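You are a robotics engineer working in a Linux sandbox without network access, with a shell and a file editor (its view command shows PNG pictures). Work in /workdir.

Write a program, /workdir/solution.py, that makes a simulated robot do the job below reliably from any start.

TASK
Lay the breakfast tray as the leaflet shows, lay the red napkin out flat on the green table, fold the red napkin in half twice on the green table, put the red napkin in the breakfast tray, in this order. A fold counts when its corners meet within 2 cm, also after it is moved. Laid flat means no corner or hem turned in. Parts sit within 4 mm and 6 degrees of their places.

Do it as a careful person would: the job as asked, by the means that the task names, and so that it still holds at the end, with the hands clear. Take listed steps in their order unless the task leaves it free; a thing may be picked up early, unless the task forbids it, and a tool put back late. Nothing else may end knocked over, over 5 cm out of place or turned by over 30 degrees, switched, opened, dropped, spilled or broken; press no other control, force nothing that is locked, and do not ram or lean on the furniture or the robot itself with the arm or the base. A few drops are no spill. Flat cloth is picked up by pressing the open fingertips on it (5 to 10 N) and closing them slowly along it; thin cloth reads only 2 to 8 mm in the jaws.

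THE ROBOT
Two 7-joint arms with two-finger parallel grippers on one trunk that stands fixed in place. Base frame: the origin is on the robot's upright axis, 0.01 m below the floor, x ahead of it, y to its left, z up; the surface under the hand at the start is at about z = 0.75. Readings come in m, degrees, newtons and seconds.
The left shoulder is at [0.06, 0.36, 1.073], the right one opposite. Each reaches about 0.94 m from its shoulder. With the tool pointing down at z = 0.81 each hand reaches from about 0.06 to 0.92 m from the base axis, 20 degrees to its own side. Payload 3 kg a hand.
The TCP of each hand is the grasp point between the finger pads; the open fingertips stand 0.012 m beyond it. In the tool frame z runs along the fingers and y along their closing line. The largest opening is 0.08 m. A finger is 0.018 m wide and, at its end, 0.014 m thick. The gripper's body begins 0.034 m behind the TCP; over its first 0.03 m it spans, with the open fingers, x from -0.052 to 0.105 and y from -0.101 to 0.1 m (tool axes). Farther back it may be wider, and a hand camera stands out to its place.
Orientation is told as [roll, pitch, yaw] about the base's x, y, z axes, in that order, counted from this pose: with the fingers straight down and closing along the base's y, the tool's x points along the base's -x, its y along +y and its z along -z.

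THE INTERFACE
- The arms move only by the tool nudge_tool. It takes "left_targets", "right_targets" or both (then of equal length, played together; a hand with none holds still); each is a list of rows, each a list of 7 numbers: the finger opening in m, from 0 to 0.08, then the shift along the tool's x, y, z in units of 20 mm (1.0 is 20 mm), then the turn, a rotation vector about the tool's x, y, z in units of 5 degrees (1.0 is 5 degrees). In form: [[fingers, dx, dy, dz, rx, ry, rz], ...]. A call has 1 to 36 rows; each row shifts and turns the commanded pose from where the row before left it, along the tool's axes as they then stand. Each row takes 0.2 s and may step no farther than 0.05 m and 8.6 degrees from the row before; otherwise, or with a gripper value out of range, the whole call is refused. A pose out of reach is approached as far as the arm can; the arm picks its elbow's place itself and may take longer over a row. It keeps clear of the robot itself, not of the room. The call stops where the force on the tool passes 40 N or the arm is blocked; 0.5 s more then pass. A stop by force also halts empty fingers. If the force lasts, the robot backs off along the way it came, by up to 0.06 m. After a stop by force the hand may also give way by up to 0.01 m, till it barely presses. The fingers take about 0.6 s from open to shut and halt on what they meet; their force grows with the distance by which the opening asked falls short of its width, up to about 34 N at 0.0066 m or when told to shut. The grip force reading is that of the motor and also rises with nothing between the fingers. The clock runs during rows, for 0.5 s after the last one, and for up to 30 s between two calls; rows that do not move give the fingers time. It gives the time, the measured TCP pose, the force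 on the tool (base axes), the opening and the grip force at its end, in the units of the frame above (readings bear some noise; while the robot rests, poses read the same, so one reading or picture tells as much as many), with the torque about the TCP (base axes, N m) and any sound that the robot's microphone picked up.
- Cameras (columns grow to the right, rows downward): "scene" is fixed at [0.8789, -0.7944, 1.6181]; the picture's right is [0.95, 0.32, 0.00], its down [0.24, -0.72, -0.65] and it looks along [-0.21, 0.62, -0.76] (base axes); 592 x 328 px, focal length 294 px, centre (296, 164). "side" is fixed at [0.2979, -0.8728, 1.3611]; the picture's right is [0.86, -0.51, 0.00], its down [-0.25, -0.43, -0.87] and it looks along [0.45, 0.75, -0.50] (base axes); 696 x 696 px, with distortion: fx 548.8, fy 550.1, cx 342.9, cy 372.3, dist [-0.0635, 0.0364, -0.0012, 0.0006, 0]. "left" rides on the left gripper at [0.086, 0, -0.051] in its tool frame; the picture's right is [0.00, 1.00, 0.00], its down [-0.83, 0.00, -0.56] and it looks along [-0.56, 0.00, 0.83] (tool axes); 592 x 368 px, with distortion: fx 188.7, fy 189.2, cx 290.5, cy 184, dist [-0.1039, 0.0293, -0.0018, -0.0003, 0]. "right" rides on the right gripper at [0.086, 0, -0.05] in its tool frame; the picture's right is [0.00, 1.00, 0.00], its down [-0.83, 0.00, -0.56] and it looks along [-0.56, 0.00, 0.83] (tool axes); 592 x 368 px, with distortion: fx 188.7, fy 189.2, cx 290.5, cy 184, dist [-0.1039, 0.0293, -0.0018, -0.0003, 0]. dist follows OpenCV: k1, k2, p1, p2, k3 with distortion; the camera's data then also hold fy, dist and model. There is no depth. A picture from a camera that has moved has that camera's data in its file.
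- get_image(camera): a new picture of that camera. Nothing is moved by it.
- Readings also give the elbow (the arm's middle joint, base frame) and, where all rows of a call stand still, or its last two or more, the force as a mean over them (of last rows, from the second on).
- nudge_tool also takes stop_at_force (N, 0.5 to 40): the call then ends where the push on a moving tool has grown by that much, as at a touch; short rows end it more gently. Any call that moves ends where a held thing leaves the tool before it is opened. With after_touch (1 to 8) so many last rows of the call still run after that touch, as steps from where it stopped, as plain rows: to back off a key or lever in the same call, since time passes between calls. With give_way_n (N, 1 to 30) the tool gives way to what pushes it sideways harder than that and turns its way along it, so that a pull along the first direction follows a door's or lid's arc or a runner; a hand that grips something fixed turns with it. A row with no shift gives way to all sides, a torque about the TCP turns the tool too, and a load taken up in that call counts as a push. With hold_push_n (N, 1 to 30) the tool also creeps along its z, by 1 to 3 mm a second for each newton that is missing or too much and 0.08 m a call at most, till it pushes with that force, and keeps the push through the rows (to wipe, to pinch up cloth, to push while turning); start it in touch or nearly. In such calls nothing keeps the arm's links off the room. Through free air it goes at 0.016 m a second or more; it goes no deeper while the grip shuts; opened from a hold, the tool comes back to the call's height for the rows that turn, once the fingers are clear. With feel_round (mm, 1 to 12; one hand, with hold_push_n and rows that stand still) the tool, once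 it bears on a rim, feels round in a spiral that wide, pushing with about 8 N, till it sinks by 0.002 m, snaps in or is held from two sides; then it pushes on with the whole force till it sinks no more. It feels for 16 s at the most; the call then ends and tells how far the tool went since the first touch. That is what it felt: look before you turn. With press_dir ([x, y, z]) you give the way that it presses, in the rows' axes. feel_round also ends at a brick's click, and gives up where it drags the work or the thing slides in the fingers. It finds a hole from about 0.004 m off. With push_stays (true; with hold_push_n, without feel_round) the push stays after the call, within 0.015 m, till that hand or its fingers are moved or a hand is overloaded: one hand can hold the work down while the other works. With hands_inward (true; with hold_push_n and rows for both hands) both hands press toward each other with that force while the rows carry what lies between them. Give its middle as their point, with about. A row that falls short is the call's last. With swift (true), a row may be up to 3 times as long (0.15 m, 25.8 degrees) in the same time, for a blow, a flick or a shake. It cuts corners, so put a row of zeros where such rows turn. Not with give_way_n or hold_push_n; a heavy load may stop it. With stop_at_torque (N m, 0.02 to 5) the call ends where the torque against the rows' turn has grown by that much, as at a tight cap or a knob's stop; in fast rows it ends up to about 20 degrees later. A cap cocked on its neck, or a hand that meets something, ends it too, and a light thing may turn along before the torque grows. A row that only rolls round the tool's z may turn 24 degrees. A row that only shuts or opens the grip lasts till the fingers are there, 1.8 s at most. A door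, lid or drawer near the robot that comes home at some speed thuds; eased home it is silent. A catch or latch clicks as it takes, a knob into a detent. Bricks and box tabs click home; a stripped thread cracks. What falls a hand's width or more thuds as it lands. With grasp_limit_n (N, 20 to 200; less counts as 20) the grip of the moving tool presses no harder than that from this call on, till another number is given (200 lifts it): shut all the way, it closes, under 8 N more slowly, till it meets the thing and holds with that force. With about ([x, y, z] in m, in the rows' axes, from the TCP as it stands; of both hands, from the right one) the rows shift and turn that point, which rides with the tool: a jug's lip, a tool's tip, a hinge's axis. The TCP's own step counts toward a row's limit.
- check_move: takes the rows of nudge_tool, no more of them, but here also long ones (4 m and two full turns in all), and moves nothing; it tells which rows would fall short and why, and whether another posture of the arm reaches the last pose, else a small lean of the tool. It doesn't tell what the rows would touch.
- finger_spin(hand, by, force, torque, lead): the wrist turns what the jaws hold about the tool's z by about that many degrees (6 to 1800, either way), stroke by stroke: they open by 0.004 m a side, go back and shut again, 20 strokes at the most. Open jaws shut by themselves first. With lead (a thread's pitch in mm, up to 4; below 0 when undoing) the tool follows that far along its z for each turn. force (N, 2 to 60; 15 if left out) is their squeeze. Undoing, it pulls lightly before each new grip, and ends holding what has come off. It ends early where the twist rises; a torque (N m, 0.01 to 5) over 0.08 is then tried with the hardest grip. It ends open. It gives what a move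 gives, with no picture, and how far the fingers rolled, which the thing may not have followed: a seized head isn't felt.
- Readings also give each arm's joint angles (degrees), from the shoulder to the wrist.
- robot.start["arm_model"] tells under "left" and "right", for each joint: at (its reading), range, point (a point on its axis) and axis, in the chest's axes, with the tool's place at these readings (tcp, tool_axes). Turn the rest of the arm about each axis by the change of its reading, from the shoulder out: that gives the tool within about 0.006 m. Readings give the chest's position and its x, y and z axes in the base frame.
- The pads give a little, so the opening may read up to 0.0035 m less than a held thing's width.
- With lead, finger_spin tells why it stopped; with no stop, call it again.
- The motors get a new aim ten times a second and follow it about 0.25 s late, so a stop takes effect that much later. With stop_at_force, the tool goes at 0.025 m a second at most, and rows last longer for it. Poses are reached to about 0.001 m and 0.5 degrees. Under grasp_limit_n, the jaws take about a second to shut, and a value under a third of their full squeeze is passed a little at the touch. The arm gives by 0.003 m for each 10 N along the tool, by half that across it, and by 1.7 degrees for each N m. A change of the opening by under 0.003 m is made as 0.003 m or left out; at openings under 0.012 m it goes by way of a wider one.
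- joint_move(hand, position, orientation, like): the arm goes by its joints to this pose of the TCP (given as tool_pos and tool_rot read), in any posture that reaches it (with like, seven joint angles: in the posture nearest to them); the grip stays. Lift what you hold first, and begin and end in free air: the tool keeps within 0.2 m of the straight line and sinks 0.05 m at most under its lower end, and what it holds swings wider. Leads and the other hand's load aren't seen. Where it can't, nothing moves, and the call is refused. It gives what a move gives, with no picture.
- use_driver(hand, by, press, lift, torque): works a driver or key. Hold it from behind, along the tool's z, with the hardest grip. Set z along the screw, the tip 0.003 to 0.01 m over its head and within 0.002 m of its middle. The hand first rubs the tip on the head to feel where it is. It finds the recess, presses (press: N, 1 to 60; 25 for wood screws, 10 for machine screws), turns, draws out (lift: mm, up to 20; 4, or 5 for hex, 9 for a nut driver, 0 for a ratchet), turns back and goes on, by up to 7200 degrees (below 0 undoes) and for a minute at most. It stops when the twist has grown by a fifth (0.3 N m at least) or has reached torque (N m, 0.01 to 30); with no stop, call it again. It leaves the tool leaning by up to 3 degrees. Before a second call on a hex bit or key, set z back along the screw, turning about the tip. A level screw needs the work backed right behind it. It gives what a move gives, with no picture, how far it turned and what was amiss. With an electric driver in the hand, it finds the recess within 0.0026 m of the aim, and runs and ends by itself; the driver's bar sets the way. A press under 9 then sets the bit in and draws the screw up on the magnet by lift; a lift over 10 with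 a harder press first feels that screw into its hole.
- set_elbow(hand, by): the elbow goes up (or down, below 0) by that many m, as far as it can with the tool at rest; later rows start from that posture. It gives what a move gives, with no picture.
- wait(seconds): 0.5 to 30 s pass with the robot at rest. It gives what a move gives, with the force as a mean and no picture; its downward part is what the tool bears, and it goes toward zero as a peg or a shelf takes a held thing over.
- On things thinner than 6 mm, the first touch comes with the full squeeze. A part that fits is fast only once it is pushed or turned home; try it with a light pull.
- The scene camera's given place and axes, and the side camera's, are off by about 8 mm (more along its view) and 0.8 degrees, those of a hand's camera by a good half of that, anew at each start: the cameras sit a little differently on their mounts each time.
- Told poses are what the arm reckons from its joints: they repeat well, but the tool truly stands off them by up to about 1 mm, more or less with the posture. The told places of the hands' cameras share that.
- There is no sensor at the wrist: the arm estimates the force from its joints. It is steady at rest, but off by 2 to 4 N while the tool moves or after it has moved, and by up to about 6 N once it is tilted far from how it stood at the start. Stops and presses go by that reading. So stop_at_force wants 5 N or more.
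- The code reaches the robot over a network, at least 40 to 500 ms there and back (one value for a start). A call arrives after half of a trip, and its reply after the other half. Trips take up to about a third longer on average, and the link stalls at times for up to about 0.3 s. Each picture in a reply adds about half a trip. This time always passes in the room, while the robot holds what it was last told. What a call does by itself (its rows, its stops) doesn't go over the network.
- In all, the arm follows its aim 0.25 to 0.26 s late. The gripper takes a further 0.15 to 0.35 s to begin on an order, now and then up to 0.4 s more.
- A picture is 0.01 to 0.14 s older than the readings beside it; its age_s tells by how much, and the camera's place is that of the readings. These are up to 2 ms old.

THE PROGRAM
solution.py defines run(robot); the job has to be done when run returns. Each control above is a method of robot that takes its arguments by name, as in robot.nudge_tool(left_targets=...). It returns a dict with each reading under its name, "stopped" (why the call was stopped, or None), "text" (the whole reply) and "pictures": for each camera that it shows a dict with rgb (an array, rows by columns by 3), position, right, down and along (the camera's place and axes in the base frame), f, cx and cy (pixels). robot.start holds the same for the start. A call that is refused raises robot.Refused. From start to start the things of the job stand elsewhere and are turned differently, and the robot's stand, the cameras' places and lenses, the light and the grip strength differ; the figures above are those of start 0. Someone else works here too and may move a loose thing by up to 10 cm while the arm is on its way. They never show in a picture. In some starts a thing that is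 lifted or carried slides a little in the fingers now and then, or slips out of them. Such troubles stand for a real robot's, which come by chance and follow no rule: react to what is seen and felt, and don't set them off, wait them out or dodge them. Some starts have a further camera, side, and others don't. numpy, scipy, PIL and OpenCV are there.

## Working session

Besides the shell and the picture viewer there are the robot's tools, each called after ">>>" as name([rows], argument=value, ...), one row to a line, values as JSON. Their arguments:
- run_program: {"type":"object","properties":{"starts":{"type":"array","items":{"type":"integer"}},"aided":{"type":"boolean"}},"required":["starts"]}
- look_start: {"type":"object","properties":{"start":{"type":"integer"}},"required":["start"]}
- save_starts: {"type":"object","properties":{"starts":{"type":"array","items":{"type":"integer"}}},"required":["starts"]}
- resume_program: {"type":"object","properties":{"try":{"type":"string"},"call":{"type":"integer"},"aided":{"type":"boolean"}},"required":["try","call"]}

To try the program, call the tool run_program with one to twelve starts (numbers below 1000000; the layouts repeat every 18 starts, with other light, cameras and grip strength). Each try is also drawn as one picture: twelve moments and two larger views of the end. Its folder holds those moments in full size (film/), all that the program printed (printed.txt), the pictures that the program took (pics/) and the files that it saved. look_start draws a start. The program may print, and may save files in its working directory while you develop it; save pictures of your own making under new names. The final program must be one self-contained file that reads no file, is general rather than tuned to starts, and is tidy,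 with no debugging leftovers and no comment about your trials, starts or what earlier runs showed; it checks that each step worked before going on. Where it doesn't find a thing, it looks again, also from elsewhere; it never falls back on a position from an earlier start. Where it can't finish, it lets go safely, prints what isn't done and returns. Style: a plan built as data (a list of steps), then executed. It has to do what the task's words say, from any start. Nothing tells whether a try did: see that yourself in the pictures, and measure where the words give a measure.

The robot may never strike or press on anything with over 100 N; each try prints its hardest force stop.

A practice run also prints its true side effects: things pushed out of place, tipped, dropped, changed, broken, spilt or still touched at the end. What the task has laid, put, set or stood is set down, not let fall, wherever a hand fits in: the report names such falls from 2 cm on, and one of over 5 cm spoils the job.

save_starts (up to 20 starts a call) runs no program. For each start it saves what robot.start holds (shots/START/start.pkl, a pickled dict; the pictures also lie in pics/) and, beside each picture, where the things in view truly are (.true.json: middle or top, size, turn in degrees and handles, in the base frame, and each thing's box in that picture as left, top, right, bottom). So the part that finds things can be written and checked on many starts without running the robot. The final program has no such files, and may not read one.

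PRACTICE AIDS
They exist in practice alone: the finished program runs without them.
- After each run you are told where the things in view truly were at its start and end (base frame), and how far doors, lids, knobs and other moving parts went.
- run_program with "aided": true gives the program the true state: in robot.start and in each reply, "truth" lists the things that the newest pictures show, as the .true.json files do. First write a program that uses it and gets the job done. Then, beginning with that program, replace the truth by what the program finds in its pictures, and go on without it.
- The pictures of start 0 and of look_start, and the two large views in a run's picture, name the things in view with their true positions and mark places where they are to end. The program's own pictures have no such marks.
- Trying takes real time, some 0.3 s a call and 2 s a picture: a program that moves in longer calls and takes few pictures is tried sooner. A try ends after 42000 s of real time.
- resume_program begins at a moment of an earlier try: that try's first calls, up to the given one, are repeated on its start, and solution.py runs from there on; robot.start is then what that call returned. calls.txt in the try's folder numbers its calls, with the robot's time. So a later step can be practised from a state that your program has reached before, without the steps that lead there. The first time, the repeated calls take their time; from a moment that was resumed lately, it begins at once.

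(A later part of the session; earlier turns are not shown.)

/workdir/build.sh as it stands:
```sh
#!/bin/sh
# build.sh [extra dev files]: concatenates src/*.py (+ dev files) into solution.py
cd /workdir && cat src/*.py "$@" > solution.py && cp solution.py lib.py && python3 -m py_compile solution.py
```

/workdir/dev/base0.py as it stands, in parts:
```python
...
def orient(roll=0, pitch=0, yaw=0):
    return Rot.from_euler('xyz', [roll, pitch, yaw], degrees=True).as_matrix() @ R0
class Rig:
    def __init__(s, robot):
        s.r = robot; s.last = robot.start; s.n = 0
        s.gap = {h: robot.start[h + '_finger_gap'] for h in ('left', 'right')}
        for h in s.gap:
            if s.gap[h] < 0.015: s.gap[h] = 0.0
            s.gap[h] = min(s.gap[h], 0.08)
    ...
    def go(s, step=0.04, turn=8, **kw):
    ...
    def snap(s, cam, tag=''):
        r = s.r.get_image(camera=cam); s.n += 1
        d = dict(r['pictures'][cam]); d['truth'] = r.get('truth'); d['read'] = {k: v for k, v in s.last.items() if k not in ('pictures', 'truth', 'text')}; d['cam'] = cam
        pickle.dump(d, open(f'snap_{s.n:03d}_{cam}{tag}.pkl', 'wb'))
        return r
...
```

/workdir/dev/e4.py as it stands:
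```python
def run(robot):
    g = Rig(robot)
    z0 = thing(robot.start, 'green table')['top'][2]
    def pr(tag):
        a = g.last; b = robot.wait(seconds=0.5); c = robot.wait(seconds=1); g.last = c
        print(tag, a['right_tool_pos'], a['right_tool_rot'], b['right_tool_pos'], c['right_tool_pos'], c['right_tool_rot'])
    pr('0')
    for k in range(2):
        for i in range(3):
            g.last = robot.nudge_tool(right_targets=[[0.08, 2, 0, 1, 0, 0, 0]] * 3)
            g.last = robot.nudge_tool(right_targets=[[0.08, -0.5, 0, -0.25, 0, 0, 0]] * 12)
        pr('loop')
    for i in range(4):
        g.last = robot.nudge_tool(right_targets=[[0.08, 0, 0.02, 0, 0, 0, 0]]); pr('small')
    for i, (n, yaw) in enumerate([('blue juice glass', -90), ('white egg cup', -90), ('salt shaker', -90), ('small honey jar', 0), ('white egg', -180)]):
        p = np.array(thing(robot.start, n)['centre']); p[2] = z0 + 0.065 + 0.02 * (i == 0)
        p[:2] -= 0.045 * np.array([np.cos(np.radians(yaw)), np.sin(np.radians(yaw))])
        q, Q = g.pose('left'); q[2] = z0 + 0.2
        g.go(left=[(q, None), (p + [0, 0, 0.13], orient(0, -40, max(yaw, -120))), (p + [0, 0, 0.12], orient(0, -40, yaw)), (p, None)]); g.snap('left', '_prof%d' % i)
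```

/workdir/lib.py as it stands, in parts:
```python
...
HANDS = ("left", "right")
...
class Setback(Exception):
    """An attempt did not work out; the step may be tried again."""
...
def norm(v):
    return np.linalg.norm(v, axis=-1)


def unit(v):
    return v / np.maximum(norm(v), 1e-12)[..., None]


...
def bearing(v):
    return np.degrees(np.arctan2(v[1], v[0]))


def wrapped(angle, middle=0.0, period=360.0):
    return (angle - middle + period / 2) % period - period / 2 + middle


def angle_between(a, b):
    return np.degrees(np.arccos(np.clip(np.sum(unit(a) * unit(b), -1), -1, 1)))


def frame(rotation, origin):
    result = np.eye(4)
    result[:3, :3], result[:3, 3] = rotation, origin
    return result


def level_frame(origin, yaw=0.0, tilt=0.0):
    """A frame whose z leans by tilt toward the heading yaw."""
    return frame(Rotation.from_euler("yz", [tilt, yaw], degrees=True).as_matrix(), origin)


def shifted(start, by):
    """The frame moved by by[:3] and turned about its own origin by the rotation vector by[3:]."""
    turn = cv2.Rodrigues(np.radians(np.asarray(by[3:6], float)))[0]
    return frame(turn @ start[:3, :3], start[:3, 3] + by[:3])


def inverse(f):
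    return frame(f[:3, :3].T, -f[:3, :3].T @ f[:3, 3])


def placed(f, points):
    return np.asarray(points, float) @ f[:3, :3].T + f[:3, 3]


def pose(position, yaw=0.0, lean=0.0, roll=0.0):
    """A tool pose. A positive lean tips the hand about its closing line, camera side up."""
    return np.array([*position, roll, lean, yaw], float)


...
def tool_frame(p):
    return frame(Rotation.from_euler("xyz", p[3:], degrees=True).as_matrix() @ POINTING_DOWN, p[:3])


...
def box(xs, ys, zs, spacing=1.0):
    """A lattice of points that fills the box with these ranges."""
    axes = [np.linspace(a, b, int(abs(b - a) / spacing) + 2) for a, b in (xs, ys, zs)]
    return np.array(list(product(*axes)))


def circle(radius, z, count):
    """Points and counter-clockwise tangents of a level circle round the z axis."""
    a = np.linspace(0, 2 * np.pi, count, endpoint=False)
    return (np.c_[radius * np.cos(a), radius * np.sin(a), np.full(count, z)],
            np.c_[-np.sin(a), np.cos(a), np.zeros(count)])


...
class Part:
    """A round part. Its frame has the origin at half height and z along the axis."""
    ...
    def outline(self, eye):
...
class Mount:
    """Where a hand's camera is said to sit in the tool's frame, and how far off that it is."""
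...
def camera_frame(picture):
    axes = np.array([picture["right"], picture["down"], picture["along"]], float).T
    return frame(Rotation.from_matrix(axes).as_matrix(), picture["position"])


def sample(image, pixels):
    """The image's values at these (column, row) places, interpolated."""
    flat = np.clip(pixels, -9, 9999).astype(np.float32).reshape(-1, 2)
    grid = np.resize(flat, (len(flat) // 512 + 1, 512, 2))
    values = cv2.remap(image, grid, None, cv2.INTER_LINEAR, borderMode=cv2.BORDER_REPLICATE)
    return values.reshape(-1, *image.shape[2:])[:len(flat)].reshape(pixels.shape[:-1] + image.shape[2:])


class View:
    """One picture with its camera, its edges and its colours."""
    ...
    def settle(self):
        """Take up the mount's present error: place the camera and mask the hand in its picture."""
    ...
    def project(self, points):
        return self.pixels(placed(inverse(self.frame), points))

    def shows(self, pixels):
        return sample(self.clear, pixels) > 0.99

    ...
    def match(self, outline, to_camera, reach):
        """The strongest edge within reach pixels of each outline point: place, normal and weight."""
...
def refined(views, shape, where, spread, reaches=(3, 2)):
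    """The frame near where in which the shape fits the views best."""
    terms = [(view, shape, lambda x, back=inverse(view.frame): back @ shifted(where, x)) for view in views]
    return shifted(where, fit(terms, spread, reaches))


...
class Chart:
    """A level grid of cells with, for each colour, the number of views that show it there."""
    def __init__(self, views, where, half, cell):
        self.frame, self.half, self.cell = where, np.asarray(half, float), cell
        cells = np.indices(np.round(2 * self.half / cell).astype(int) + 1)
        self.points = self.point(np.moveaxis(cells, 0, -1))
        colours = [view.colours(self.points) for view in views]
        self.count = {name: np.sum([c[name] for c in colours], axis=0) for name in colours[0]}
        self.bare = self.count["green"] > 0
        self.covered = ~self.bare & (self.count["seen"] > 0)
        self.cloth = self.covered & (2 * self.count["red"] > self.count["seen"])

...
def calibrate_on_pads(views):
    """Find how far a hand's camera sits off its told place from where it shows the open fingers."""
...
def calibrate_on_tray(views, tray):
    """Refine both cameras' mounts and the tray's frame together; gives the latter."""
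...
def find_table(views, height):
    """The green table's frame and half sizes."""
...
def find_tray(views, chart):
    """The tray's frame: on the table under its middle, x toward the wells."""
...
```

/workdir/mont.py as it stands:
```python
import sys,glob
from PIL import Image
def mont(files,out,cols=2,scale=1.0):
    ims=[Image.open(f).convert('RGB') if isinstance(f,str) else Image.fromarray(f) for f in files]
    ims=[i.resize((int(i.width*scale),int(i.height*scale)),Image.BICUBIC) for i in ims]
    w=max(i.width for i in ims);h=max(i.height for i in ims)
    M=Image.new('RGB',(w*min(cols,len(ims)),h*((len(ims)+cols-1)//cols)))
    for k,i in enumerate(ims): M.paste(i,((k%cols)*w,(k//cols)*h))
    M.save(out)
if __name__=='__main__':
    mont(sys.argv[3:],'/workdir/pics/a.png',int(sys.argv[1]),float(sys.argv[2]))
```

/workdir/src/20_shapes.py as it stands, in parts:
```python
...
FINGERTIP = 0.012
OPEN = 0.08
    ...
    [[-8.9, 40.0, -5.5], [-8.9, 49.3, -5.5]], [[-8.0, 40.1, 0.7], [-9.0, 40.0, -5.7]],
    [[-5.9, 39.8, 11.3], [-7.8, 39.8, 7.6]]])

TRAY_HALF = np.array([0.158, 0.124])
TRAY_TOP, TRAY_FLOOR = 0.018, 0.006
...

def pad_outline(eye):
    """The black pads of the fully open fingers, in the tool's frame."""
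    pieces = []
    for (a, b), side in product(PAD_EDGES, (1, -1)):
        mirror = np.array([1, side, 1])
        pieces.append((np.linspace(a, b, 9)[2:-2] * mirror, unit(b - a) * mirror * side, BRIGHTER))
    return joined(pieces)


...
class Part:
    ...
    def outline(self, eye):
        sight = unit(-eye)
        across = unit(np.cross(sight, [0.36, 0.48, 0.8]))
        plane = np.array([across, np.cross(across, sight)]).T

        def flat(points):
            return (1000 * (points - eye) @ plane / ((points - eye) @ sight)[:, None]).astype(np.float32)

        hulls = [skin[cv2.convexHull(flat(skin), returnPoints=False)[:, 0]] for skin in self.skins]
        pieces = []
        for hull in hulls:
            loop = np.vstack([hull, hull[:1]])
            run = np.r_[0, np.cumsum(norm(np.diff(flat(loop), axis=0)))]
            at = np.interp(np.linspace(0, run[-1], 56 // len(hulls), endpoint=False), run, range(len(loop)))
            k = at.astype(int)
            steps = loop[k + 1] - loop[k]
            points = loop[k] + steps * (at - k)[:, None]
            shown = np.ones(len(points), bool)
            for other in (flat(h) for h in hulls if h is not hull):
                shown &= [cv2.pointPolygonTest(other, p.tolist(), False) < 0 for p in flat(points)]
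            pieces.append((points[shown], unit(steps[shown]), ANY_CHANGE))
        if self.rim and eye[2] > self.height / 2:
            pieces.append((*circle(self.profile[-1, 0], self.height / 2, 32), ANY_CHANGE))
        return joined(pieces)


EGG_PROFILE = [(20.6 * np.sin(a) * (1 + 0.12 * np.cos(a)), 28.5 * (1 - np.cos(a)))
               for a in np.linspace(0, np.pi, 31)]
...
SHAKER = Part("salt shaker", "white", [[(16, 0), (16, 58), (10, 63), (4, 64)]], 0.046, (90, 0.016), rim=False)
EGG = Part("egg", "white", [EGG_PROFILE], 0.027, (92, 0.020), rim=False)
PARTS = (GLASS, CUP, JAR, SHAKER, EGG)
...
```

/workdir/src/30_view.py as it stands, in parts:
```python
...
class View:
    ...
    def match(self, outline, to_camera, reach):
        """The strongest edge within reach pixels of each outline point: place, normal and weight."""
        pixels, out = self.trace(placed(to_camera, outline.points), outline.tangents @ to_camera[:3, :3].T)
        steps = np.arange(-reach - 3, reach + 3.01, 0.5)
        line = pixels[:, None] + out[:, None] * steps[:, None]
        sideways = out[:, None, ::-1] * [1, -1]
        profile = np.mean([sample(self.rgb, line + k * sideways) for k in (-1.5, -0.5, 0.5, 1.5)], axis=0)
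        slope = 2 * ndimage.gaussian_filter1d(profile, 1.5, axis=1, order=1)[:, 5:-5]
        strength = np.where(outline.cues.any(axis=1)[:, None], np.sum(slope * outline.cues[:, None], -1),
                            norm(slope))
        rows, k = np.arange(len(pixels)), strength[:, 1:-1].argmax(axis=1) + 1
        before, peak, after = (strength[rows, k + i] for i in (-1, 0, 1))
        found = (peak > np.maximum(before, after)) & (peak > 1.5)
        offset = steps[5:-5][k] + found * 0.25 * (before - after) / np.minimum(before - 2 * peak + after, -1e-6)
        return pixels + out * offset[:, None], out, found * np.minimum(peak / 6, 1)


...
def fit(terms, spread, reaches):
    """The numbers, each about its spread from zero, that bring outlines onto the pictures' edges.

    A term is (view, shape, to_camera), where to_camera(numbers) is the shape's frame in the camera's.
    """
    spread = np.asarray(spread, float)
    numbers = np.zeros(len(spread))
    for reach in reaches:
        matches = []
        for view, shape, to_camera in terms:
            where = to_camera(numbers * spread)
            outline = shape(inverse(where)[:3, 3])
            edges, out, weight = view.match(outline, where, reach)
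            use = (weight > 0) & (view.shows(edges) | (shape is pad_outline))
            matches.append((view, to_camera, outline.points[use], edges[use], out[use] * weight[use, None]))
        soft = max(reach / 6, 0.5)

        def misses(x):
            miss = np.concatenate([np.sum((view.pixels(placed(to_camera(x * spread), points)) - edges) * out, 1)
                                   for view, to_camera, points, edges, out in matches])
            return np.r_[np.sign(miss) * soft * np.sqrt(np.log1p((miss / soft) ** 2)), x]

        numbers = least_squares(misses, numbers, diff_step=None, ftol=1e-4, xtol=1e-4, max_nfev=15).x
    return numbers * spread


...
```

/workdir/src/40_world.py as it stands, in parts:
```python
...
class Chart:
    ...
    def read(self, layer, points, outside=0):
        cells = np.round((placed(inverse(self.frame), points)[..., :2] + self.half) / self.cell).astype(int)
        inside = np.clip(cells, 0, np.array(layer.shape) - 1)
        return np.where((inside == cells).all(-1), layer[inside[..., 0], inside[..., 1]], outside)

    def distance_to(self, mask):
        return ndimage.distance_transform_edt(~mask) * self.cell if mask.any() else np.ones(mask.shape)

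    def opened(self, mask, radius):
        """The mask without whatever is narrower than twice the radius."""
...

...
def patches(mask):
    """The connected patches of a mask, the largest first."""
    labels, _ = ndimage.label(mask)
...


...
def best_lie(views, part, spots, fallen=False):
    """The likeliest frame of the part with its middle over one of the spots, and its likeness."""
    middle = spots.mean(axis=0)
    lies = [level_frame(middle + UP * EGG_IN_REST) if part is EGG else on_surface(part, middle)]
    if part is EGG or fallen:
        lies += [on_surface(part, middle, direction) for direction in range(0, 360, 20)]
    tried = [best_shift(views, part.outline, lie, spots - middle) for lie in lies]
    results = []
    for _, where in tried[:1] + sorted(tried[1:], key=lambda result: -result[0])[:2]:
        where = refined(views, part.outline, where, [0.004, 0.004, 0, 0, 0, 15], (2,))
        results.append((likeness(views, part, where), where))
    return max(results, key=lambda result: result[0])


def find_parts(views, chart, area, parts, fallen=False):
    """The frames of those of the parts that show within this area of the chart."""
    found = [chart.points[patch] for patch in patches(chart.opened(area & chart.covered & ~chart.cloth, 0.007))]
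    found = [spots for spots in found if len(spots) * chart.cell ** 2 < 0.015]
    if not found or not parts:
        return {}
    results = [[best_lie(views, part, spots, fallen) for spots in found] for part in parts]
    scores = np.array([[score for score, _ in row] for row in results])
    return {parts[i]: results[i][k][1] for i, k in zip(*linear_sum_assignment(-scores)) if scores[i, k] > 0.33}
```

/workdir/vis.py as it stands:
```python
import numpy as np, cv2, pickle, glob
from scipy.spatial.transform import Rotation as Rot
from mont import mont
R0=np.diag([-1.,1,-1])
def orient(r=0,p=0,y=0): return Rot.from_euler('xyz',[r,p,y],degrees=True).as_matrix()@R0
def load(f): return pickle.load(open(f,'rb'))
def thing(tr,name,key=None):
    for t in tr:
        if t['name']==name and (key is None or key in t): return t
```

```bash
cd /workdir && python3 - <<'E'
s=open('src/20_shapes.py').read()
s=s.replace("""            steps = loop[k + 1] - loop[k]
            points = loop[k] + steps * (at - k)[:, None]
""","""            points = loop[k] + (loop[k + 1] - loop[k]) * (at - k)[:, None]
            steps = np.roll(points, -1, axis=0) - np.roll(points, 1, axis=0)
""")
open('src/20_shapes.py','w').write(s)
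s=open('src/40_world.py').read()
s=s.replace("""    found = [chart.points[patch] for patch in patches(chart.opened(area & chart.covered & ~chart.cloth, 0.007))]
    found = [spots for spots in found if len(spots) * chart.cell ** 2 < 0.015]
""","""    things = chart.opened(area & chart.covered & ~chart.cloth, 0.007)
    found = [chart.points[chart.distance_to(patch) < 0.018]
             for patch in patches(things) if patch.sum() * chart.cell ** 2 < 0.015]
""").replace("[0.004, 0.004, 0, 0, 0, 15], (2,))","[0.004, 0.004, 0, 0, 0, 20], (3, 2, 2))")
open('src/40_world.py','w').write(s)
E
./build.sh; sed -i '/if s==6/d; s/^    print(s,e0.*/    print(s)/; /table.,(tb/d' tv2.py; OMP_NUM_THREADS=1 python3 tv2.py
cat > dev/e5.py <<'E'
def run(robot):
    g = Rig(robot)
    g.go(left=[([0.5, 0.12, 0.95], orient(0, 0, 0))], right=[([0.47, -0.13, 1.1], orient(0, -55.8, 90))]); g.snap('right')
    g.go(left=[([0.5, 0.1, 0.95], orient(0, 0, -90))]); g.snap('right')
E
cat dev/base0.py dev/e5.py > solution.py
```

```text
0
  score [0.53 0.22 0.62 0.25 0.59] rival part [0.09 0.23 0.25 0.19 0.26] rival blob [0.07 0.26 0.11 0.24 0.25]
   [ 0.1  0.1 -0.7] None [ 0.3  0.2 -0.7] None [ 0.1  0.3 -0.7 -0.5]
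   0.67 [ 0.8  0.3 -0.7] 0.4 [ 0.6 -0.  -0.7] 0.61 [-0.1  0.8 -0.7] 0.57 [ 0.3 -1.2 -0.7] 0.58 [-0.6  0.4 -0.7  2. ] 0.56 [-1.6  0.3 -0.7  4.2]
1
  score [0.59 0.19 0.4  0.26 0.66] rival part [0.1  0.27 0.23 0.26 0.26] rival blob [0.11 0.18 0.4  0.27 0.26]
   [-0.4  0.3 -0.9] None [ 0.1  0.4 -0.9] None [ 0.1  0.1  0.1 -2. ]
   0.7 [ 0.6 -0.2 -0.9] 0.62 [ 0.6  0.1 -0.9] 0.6 [ 0.5  0.5 -0.9] 0.53 [ 0.9 -1.  -0.9] 0.61 [-11.8   0.3  16.1   6. ] 0.54 [ 0.1  0.7  0.1 -1.8]
5
  score [0.52 0.5  0.59 0.26 0.64] rival part [0.08 0.23 0.23 0.25 0.29] rival blob [0.08 0.24 0.11 0.29 0.29]
   [1.3 0.4 0.7] [ 3.7 -0.4  0.7] [ 1.6 -1.   0.7] None [1.6 1.3 0.7 3. ]
   0.69 [ 1.2 -0.3  0.7] 0.69 [ 0.9 -0.9  0.7] 0.67 [ 0.6 -0.3  0.7] 0.58 [ 1.5 -1.   0.7] 0.62 [ 2.  -0.4  0.7  3.5] 0.6 [ 0.8  0.   0.7 -2.4]
6
  score [0.48 0.56 0.6  0.23 0.59] rival part [0.09 0.3  0.26 0.26 0.32] rival blob [0.07 0.26 0.12 0.32 0.29]
   [ 1.  -0.9  0.8] [ 1.4 -1.3  0.8] [ 0.8 -1.1  0.8] None [ 0.8 -0.5  0.8  1.5]
   0.58 [-0.6 -1.   0.8] 0.64 [ 5.1  2.3 -0.2] 0.67 [ 0.2 -1.1  0.8] 0.54 [ 0.5 -1.9  0.8] 0.59 [ 1.1 -1.1  0.8 -2.2] 0.51 [-0.7 -0.8  0.8 -3. ]
13
  score [0.44 0.2  0.53 0.24 0.61] rival part [0.22 0.25 0.23 0.2  0.21] rival blob [0.06 0.21 0.09 0.22 0.25]
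   [0.1 0.6 0.5] None [ 0.7 -0.4  0.5] None [0.6 0.5 0.5 4.7]
   0.65 [-0.3 -0.1  0.5] 0.62 [-0.1  0.3  0.5] 0.58 [-0.8 -0.6  0.5] 0.39 [ 0.4 -0.7  0.5] 0.5 [ 0.3 -0.3  0.5  1.2] 0.48 [-0.2  0.4  0.5 -2.4]
15
  score [0.56 0.4  0.53 0.42 0.42] rival part [0.1  0.24 0.18 0.18 0.32] rival blob [0.12 0.22 0.09 0.32 0.24]
   [ 0.5 -0.7  0.3] [3.4 0.2 0.3] [0.6 0.3 0.3] [1.9 1.3 0.3] [-1.1  1.5  0.3]
   0.72 [ 0.5 -0.7  0.3] 0.69 [ 0.3 -0.3  0.3] 0.62 [0.4 0.1 0.3] 0.51 [ 0.9 -0.5  0.3] 0.48 [-0.6  0.7  0.3] 0.52 [0.2 1.1 0.3]
```

>>> run_program(starts=[5], aided=true)

```text
start 5: the program ran to its end; ended at 7 s after 4 calls; force stops 0; side effects: none; picture: runs/007_start5/film.png
truly, at the start (base frame, m): blue juice glass middle [0.608, 0.106, 0.788], turned 62.0 degrees; white egg cup middle [0.808, 0.169, 0.773], turned 113.0 degrees; small honey jar middle [0.694, 0.242, 0.77], turned -146.0 degrees; salt shaker middle [0.564, 0.214, 0.779], turned -49.0 degrees; white egg middle [0.412, 0.123, 0.767], turned 116.0 degrees; red napkin middle [0.566, -0.08, 0.768], its own corners [[0.534, 0.011, 0.751], [0.477, -0.071, 0.75], [0.527, -0.112, 0.773], [0.64, -0.084, 0.748]], 25% lying open; green table top [0.666, -0.147, 0.747], turned -101.0 degrees; breakfast tray top [0.422, -0.43, 0.753], turned -101.0 degrees; breakfast tray middle [0.456, -0.437, 0.756], turned -101.0 degrees; breakfast tray leaflet middle [0.816, -0.408, 0.88], turned -103.0 degrees; egg rest middle [0.5, 0.304, 0.754], turned -101.0 degrees
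truly, at the end (base frame, m): blue juice glass middle [0.608, 0.106, 0.788], turned 62.0 degrees; white egg cup middle [0.808, 0.169, 0.773], turned 113.0 degrees; small honey jar middle [0.694, 0.242, 0.77], turned -146.0 degrees; salt shaker middle [0.564, 0.214, 0.779], turned -49.0 degrees; white egg middle [0.412, 0.123, 0.767], turned 116.0 degrees; red napkin middle [0.566, -0.08, 0.768], its own corners [[0.534, 0.011, 0.751], [0.477, -0.071, 0.75], [0.527, -0.112, 0.773], [0.64, -0.084, 0.748]], 25% lying open; green table top [0.666, -0.147, 0.747], turned -101.0 degrees; breakfast tray top [0.422, -0.43, 0.753], turned -101.0 degrees; egg rest middle [0.5, 0.304, 0.754], turned -101.0 degrees
```

```bash
cd /workdir
cat > tv3.py <<'E'
from lib import *
from vis import load,thing,glob,mont
st=load('shots/5/start.pkl');h='right'
m=Mount(inverse(tool_frame(np.r_[st[h+'_tool_pos'],st[h+'_tool_rot']]))@camera_frame(st['pictures'][h]));m.error=np.array([.0018,.0022,-.0044,-.12,-.08,.3])
ims=[]
for k,f in enumerate(sorted(glob.glob('runs/007_start5/snap*'))):
    d=load(f);v=View(d,m);T=tool_frame(np.r_[d['read']['left_tool_pos'],d['read']['left_tool_rot']])
    u,w=np.meshgrid(np.arange(-.14,.14,.0005),np.arange(-.2,.03,.0005))
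    P=np.zeros(u.shape+(3,));P[...,k]=u;P[...,2]=w
    im=np.clip(sample(v.rgb,v.project(placed(T,P)))*1.6,0,255).astype(np.uint8)
    im[::40,::4]=(255,255,0);im[::4,::40]=(255,255,0);cv2.circle(im,(280,400),4,(255,0,0),-1);ims.append(im)
for s in (1,13):
    d=load(f'runs/005_start{s}/snap_002_left_survey.pkl');ims.append(cv2.resize(d['rgb'][40:270,190:380],None,fx=2,fy=2,interpolation=cv2.INTER_CUBIC))
mont([np.hstack(ims)],'pics/a.png',1,1)
E
python3 tv3.py
```

```text
(no output)
```

View /workdir/pics/a.png

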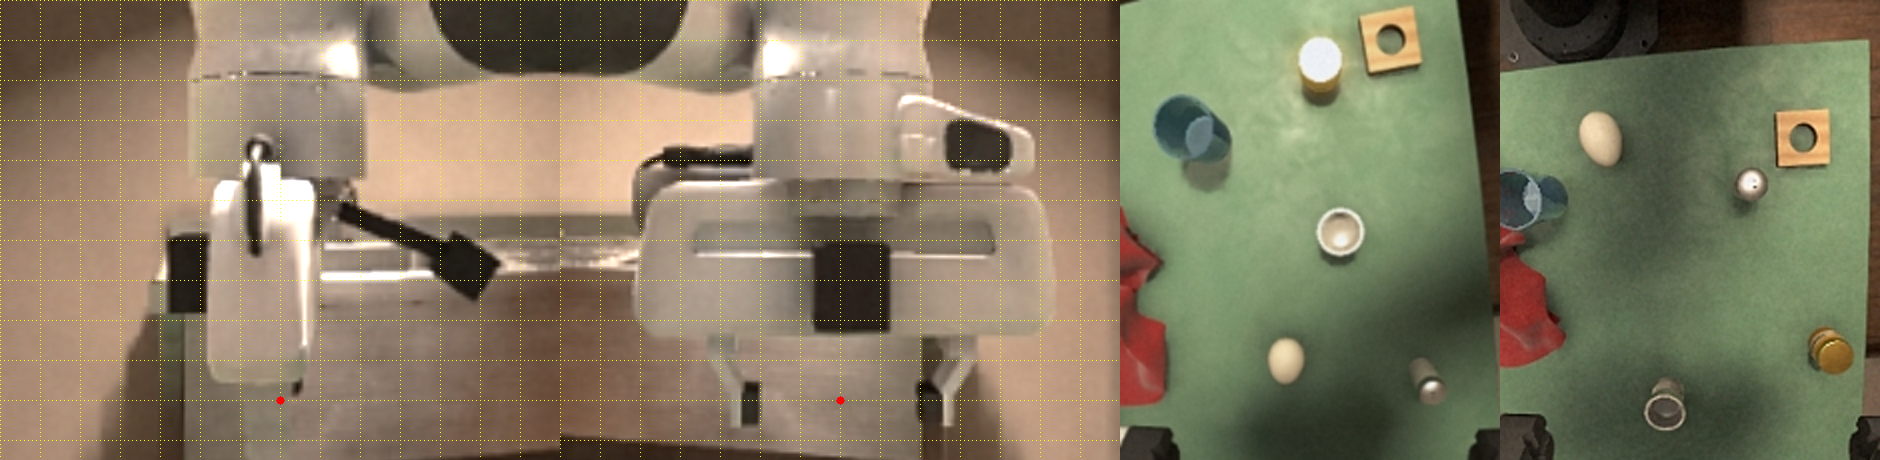

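```bash
cd /workdir
python3 - <<'E'
s=open('src/40_world.py').read()
s=s.replace("""        self.cloth = self.covered""","""        range_if_seen = [np.where(c["seen"], norm(self.points - view.eye), np.inf)
                         for c, view in zip(colours, views)]
        self.screened = np.choose(np.argmin(range_if_seen, axis=0),
                                  [c["seen"] & ~c["green"] & ~c["red"] for c in colours])
        self.cloth = self.covered""")
s=s.replace("chart.opened(area & chart.covered & ~chart.cloth, 0.007)","chart.opened(area & chart.screened, 0.007)")
open('src/40_world.py','w').write(s)
E
./build.sh; OMP_NUM_THREADS=1 python3 tv2.py | grep -A1 score | grep -v '^--'
cat > tv4.py <<'E'
from lib import *
from vis import load,thing,glob,mont
np.set_printoptions(precision=2,suppress=True,linewidth=170)
def setup(s):
    st=load(f'shots/{s}/start.pkl');M={}
    for h in HANDS: M[h]=Mount(inverse(tool_frame(np.r_[st[h+'_tool_pos'],st[h+'_tool_rot']]))@camera_frame(st['pictures'][h]))
    D=[load(f) for f in sorted(glob.glob(f'runs/005_start{s}/snap*'))]
    V=[View(d,M[d['cam']]) for d in D]
    S={h:View(st['pictures'][h],M[h]) for h in HANDS}
    calibrate_on_pads([S['right'],V[0]]);calibrate_on_pads([S['left'],V[1]])
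    tb,half=find_table(V[:2],0.745);ch=Chart(V[:2],tb,half-0.01,0.003);tray=find_tray(V[:2],ch)
    tray=calibrate_on_tray([V[0],V[1],V[2],V[6]],tray)
    for v in V:v.settle()
    return D,V,tray
def egg(p):
    return Part('e','white',[[(p[0]*np.sin(a)*(1+p[2]*np.cos(a)+p[3]*np.cos(a)**2),p[1]*(1-np.cos(a))) for a in np.linspace(0,np.pi,61)]],0.027,(92,.02),False)
if __name__=='__main__':
  data=[];E=egg([20.6,28.5,.12,0])
  for s in (0,1,5,6,13):
    D,V,tray=setup(s);t=thing(D[14]['truth'],'white egg')
    for v in (V[3],V[5],V[13],V[14]):
        f=refined([v],E.outline,level_frame(t['centre'],t['yaw']-90,92),[.004,.004,0,0,0,0],(4,3))
        o=E.outline(placed(inverse(f),v.eye));e,out,w=v.match(o,inverse(v.frame)@f,3.5)
        if v.shows(e).all(): data.append((v,f,e[w>.3]))
  def res(p):
    E=egg(p);R=[]
    for v,f,e in data:
        h=cv2.convexHull(v.project(placed(f,E.skins[0])).astype(np.float32));d=np.array([cv2.pointPolygonTest(h,q.tolist(),True) for q in e])
        n=unit(e-e.mean(0));R.append(d-n@np.linalg.lstsq(n,d,rcond=None)[0])
    return np.concatenate(R)
  p=np.array([20.6,28.5,.12,0.01]);print(np.std(res(p)))
  r=least_squares(lambda x:res(p+(x-1)*[10,10,1,1]),np.ones(4),diff_step=3e-3,loss='soft_l1',f_scale=.3);p=p+(r.x-1)*[10,10,1,1];print(p.tolist(),np.std(r.fun))
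  E=egg(p);print(np.array([wrapped(bearing(refined([v],E.outline,shifted(f,np.array([0,0,0,0,0,8.])),[.004,.004,0.001,0,0,20],(3,2,2))[:3,2])-bearing(f[:3,2])) for v,f,e in data]))
E
OMP_NUM_THREADS=1 python3 tv4.py
```

```text
  score [0.53 0.22 0.62 0.24 0.59] rival part [0.09 0.23 0.25 0.25 0.26] rival blob [0.07 0.26 0.11 0.24 0.25]
   [ 0.1  0.1 -0.7] None [ 0.3  0.2 -0.7] None [ 0.1  0.3 -0.7 -0.5]
  score [0.59 0.61 0.4  0.43 0.66] rival part [0.1  0.35 0.23 0.2  0.26] rival blob [0.11 0.2  0.14 0.42 0.35]
   [-0.4  0.3 -0.9] [ 0.6  0.5 -0.9] [ 0.1  0.4 -0.9] [-0.3  0.9 -0.9] [ 0.1  0.1  0.1 -2. ]
  score [0.52 0.5  0.59 0.43 0.64] rival part [0.08 0.34 0.23 0.23 0.29] rival blob [0.08 0.5  0.11 0.29 0.34]
   [1.3 0.4 0.7] [ 3.7 -0.4  0.7] [ 1.6 -1.   0.7] [2.1 0.7 0.7] [1.6 1.3 0.7 3. ]
  score [0.48 0.56 0.6  0.44 0.59] rival part [0.09 0.3  0.26 0.21 0.32] rival blob [0.07 0.26 0.12 0.44 0.29]
   [ 1.  -0.9  0.8] [ 1.4 -1.3  0.8] [ 0.8 -1.1  0.8] [2.2 0.  0.8] [ 0.8 -0.5  0.8  1.5]
  score [0.44 0.52 0.53 0.43 0.61] rival part [0.22 0.29 0.23 0.2  0.21] rival blob [0.06 0.52 0.11 0.24 0.29]
   [0.1 0.6 0.5] [2.1 0.5 0.5] [ 0.7 -0.4  0.5] [0.5 0.6 0.5] [0.6 0.5 0.5 4.7]
  score [0.56 0.4  0.53 0.42 0.42] rival part [0.1  0.24 0.18 0.18 0.32] rival blob [0.12 0.22 0.09 0.32 0.24]
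   [ 0.5 -0.7  0.3] [3.4 0.2 0.3] [0.6 0.3 0.3] [1.9 1.3 0.3] [-1.1  1.5  0.3]
0.6667397047736908
[21.39202441356202, 28.32414688846252, 0.12628531224377404, 0.012586718705810398] 0.5356239125192084
[-5.44 -6.85  0.22  0.87  0.31 -0.11 -0.02 -8.04 -0.   -0.12 -0.26 -1.7  10.41  0.57 -0.44  3.37 -1.01 -0.79 -0.65]
```

```bash
cd /workdir && cat > tv5.py <<'E'
from tv4 import *
E=egg([21.4,28.4,.126,0]);ims=[]
for s in (0,6,1):
    D,V,tray=setup(s);t=thing(D[14]['truth'],'white egg')
    for v in (V[3],V[5],V[13],V[14]):
        f=refined([v],E.outline,level_frame(t['centre'],t['yaw']-90,92),[.004,.004,0,0,0,0],(4,3))
        g=refined([v],E.outline,f,[.004,.004,0.003,0,0,20],(3,2,2));print(round(wrapped(bearing(g[:3,2])-bearing(f[:3,2])),1),round((g[2,3]-f[2,3])*1e3,1),end=' | ')
        o=E.outline(placed(inverse(f),v.eye));e,out,w=v.match(o,inverse(v.frame)@f,3.5)
        c=np.round(v.project(f[:3,3])).astype(int)-38;im=cv2.resize(np.clip(v.rgb[c[1]:c[1]+76,c[0]:c[0]+76]*1.3,0,255).astype(np.uint8),None,fx=5,fy=5,interpolation=cv2.INTER_CUBIC) if c.min()>0 else np.zeros((380,380,3),np.uint8)
        for p,q in zip(v.project(placed(f,o.points)),e):
            cv2.circle(im,tuple(np.round((p-c)*5+2).astype(int).tolist()),1,(255,0,0),-1);cv2.circle(im,tuple(np.round((q-c)*5+2).astype(int).tolist()),1,(0,0,255),-1)
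        ims.append(im)
mont(ims,'pics/a.png',4,1)
E
OMP_NUM_THREADS=1 python3 tv5.py
```

```text
-3.3 -4.2 | 4.4 -4.0 | 0.2 -0.0 | 0.8 0.5 | -1.8 -1.3 | 7.2 -2.8 | 0.5 1.2 | -0.6 1.5 | -1.9 -1.5 | 0.1 0.2 | -0.1 1.9 | -0.2 1.6 | 
```

View /workdir/pics/a.png

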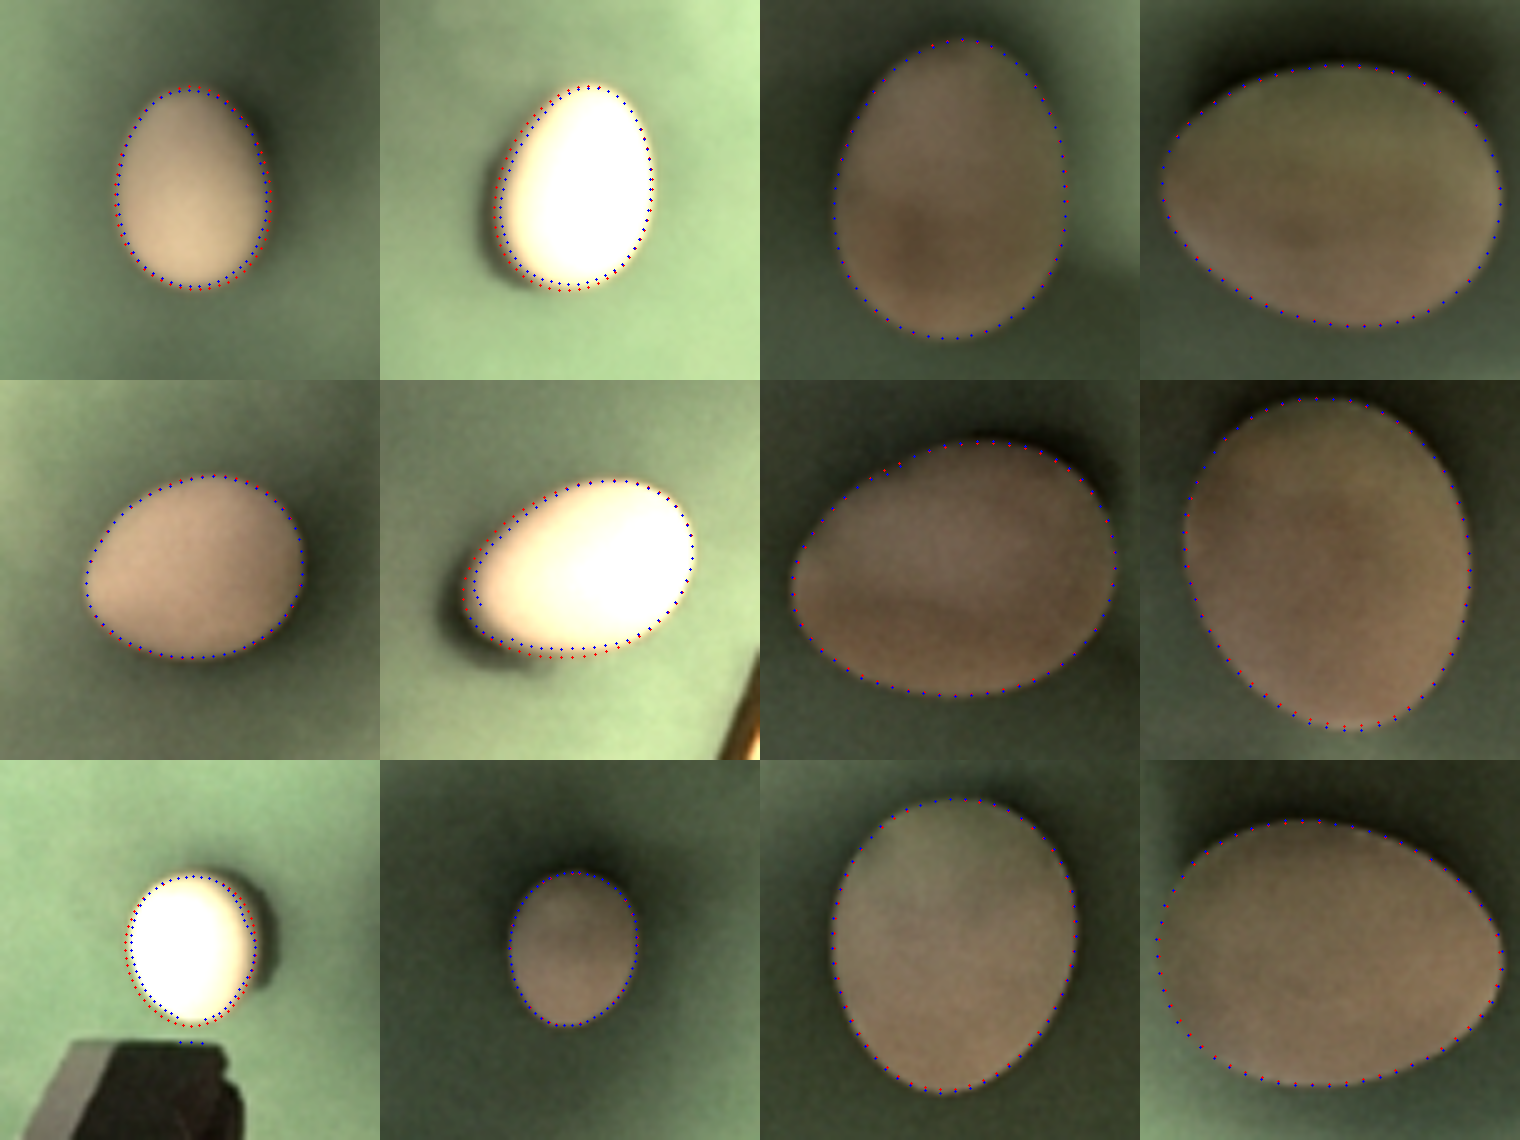

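```bash
cd /workdir && python3 - <<'E'
s=open('src/20_shapes.py').read()
s=s.replace("(20.6 * np.sin(a) * (1 + 0.12 * np.cos(a))","(21.5 * np.sin(a) * (1 + 0.125 * np.cos(a))").replace("(92, 0.020)","(92, 0.0205)")
s=s.replace('''TRAY_HALF = np''','''HAND_BODY = np.vstack([box((-0.019, 0.019), (-0.104, 0.104), (-0.06, -0.034), 0.016),
                       box((-0.032, 0.032), (-0.104, 0.104), (-0.11, -0.07), 0.03),
                       box((-0.052, -0.03), (-0.02, 0.02), (-0.083, -0.043), 0.016),
                       box((0.06, 0.108), (-0.02, 0.02), (-0.085, -0.046), 0.016),
                       box((-0.05, 0.05), (-0.06, 0.06), (-0.26, -0.14), 0.045)])

TRAY_HALF = np''',1).replace('''[-7.8, 39.8, 7.6]]])

HAND''','''[-7.8, 39.8, 7.6]]])
HAND''')
s=s.replace('''def pad_outline(eye):''','''def finger_points(gap):
    """Points that fill the two fingers, in the tool's frame."""
    one = np.vstack([box((-0.009, 0.009), (0, 0.014), (-0.006, FINGERTIP)),
                     box((-0.01, 0.01), (0.01, 0.027), (-0.034, -0.022))]) + [0, gap / 2, 0]
    return np.vstack([one, one * [1, -1, 1]])


def pad_outline(eye):''')
open('src/20_shapes.py','w').write(s)
s=open('src/30_view.py').read()
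s=s.replace("""        slope = 2 * ndimage.gaussian_filter1d(profile, 1.5, axis=1, order=1)[:, 5:-5]
        strength = np.where(outline.cues.any(axis=1)[:, None], np.sum(slope * outline.cues[:, None], -1),
                            norm(slope))
""","""        slope, relative = (2 * ndimage.gaussian_filter1d(p, 1.5, axis=1, order=1)[:, 5:-5]
                           for p in (profile, 80 * np.log(profile + 25)))
        strength = np.where(outline.cues.any(axis=1)[:, None], np.sum(slope * outline.cues[:, None], -1),
                            norm(relative))
""").replace("diff_step=None, ","")
open('src/30_view.py','w').write(s)
E
./build.sh;  OMP_NUM_THREADS=1 python3 tv5.py
cat > src/50_arms.py <<'E'
# ---------------------------------------------------------------- moving the arms

ROW_TIME, MAX_ROWS = 0.2, 36
MIDDLE_YAW = {"left": -60.0, "right": 60.0}
WRIST_BEHIND_TCP, WRIST_OFFSET, WRIST_REACH = 0.207, 0.088, (0.27, 0.70)
SQUEEZE, FIRM = 22, 200


def other(hand):
    return HANDS[1 - HANDS.index(hand)]


class Arms:
    """Moves the tools through poses given in the base frame, and takes the hands' pictures."""

    def __init__(self, robot):
        self.robot = robot
        self.state = robot.wait(seconds=0.5)
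        self.aim = {hand: self.measured(hand) for hand in HANDS}
        self.gap = {hand: self.opening(hand) for hand in HANDS}
        self.mount = {}
        for hand in HANDS:
            picture = robot.get_image(camera=hand)["pictures"][hand]
            self.mount[hand] = Mount(inverse(tool_frame(self.aim[hand])) @ camera_frame(picture))
        chest = frame(np.array(self.state["chest axes"]).T, self.state["chest position"])
        self.shoulder = {"left": placed(chest, [0.06, 0.36, 0]), "right": placed(chest, [0.06, -0.36, 0])}

    def measured(self, hand):
        return self.unwound(hand, np.r_[self.state[hand + "_tool_pos"], self.state[hand + "_tool_rot"]])

    def opening(self, hand):
        return float(np.clip(self.state[hand + "_finger_gap"], 0, OPEN))

    def force(self, hand):
        return np.array(self.state[hand + "_force"], float)

    @staticmethod
    def unwound(hand, p):
        """The pose with its yaw counted the way round that this wrist can turn."""
        return np.r_[p[:5], wrapped(p[5], MIDDLE_YAW[hand])]

    def ease(self, hand, p):
        """About how far the pose lies within the arm's range; below zero it is out of reach."""
        tool = tool_frame(p)
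        pointing = tool[:3, 2]
        flange = tool[:3, 3] - WRIST_BEHIND_TCP * pointing - self.shoulder[hand]
        outward = unit(flange - (flange @ pointing) * pointing)
        stretch = norm(flange - WRIST_OFFSET * outward)
        twist = np.degrees(np.arctan2(tool[:3, 1] @ outward, -tool[:3, 0] @ outward))
        twist = abs(wrapped(twist + 45 * np.sign(MIDDLE_YAW[hand])))
        forearm = np.degrees(np.arccos(np.clip((stretch ** 2 + 0.0476) / (0.786 * stretch), -1, 1)))
        bend = 180 - angle_between(flange - WRIST_OFFSET * outward, pointing) - forearm
        return min(stretch - WRIST_REACH[0], WRIST_REACH[1] - stretch, (145 - twist) / 500, (bend - 5) / 500)

    def steps(self, paths, speed):
        """For each hand, its aim and then one pose a row along its path; the hands keep time."""
        stops = {hand: [self.aim[hand]] + [self.unwound(hand, p) for p in path] for hand, path in paths.items()}
        legs = np.array([np.diff(way, axis=0) for way in stops.values()])
        rows = np.maximum(norm(legs[..., :3]) / (speed * ROW_TIME), abs(legs[..., 3:]).sum(-1) / 8.4)
        counts = np.maximum(np.ceil(rows.max(axis=0) - 1e-6), 1).astype(int)
        return {hand: np.vstack([way[0]] + [np.linspace(a, b, n + 1)[1:] for a, b, n in zip(way, way[1:], counts)])
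                for hand, way in stops.items()}

    def rows(self, hand, poses):
        frames = [tool_frame(p) for p in poses]
        changes = [inverse(a) @ b for a, b in zip(frames, frames[1:])]
        return [np.r_[self.gap[hand], change[:3, 3] / 0.02,
                      Rotation.from_matrix(change[:3, :3]).as_rotvec(degrees=True) / 5].tolist()
                for change in changes]

    def follow(self, paths, speed, **options):
        """Play the paths; gives why the robot stopped on the way, or None."""
        steps = self.steps(paths, speed)
        for first in range(0, len(next(iter(steps.values()))) - 1, MAX_ROWS):
            chunk = {hand: poses[first:first + MAX_ROWS + 1] for hand, poses in steps.items()}
            self.state = self.robot.nudge_tool(
                **{hand + "_targets": self.rows(hand, poses) for hand, poses in chunk.items()}, **options)
            arrived = [self.take_aim(hand, poses) for hand, poses in chunk.items()]
            if self.state["stopped"] or not all(arrived):
                return self.state["stopped"] or "the arm fell short"
        return None

    def take_aim(self, hand, poses):
        """Keep track of the commanded pose after a call; tells whether the tool got to the last pose."""
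        now = self.measured(hand)
        miss = now - poses[-1]
        close = norm(miss[:3]) < 0.003 and norm(miss[3:]) < 1.5 and not self.state["stopped"]
        self.aim[hand] = poses[-1] + (0.15 if close else 1.0) * miss
        return norm(miss[:3]) < 0.012 and norm(miss[3:]) < 5

    def move(self, paths, speed=0.24, **options):
        stopped = self.follow(paths, speed, **options)
        if stopped:
            raise Setback(stopped)

    def go(self, hand, *poses, speed=0.24):
        self.move({hand: poses}, speed)

    def touch(self, hand, goal, force=6, speed=0.012):
        """Move toward the goal till the tool meets something; tells whether it did."""
        return self.follow({hand: [goal]}, speed, stop_at_force=force) is not None

    def jaws(self, gaps, rows=1, **options):
        """Bring the fingers of these hands to these openings, over so many rows."""
        targets = {hand + "_targets": [[float(g), 0, 0, 0, 0, 0, 0]
                                       for g in np.linspace(self.opening(hand), gap, rows + 1)[1:]]
                   for hand, gap in gaps.items()}
        self.state = self.robot.nudge_tool(**targets, **options)
        self.gap.update(gaps)

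    def rest(self, seconds):
        self.state = self.robot.wait(seconds=seconds)

    def look(self, hand):
        return View(self.robot.get_image(camera=hand)["pictures"][hand], self.mount[hand], self.opening(hand))


E
```

```text
-1.3 -3.4 | -0.3 -4.3 | 0.5 0.7 | 0.9 1.2 | -1.7 -0.1 | 4.1 -2.2 | 0.5 1.7 | -0.8 1.9 | -1.5 -1.2 | -0.1 1.3 | -0.2 2.5 | -0.3 1.9 | 
```

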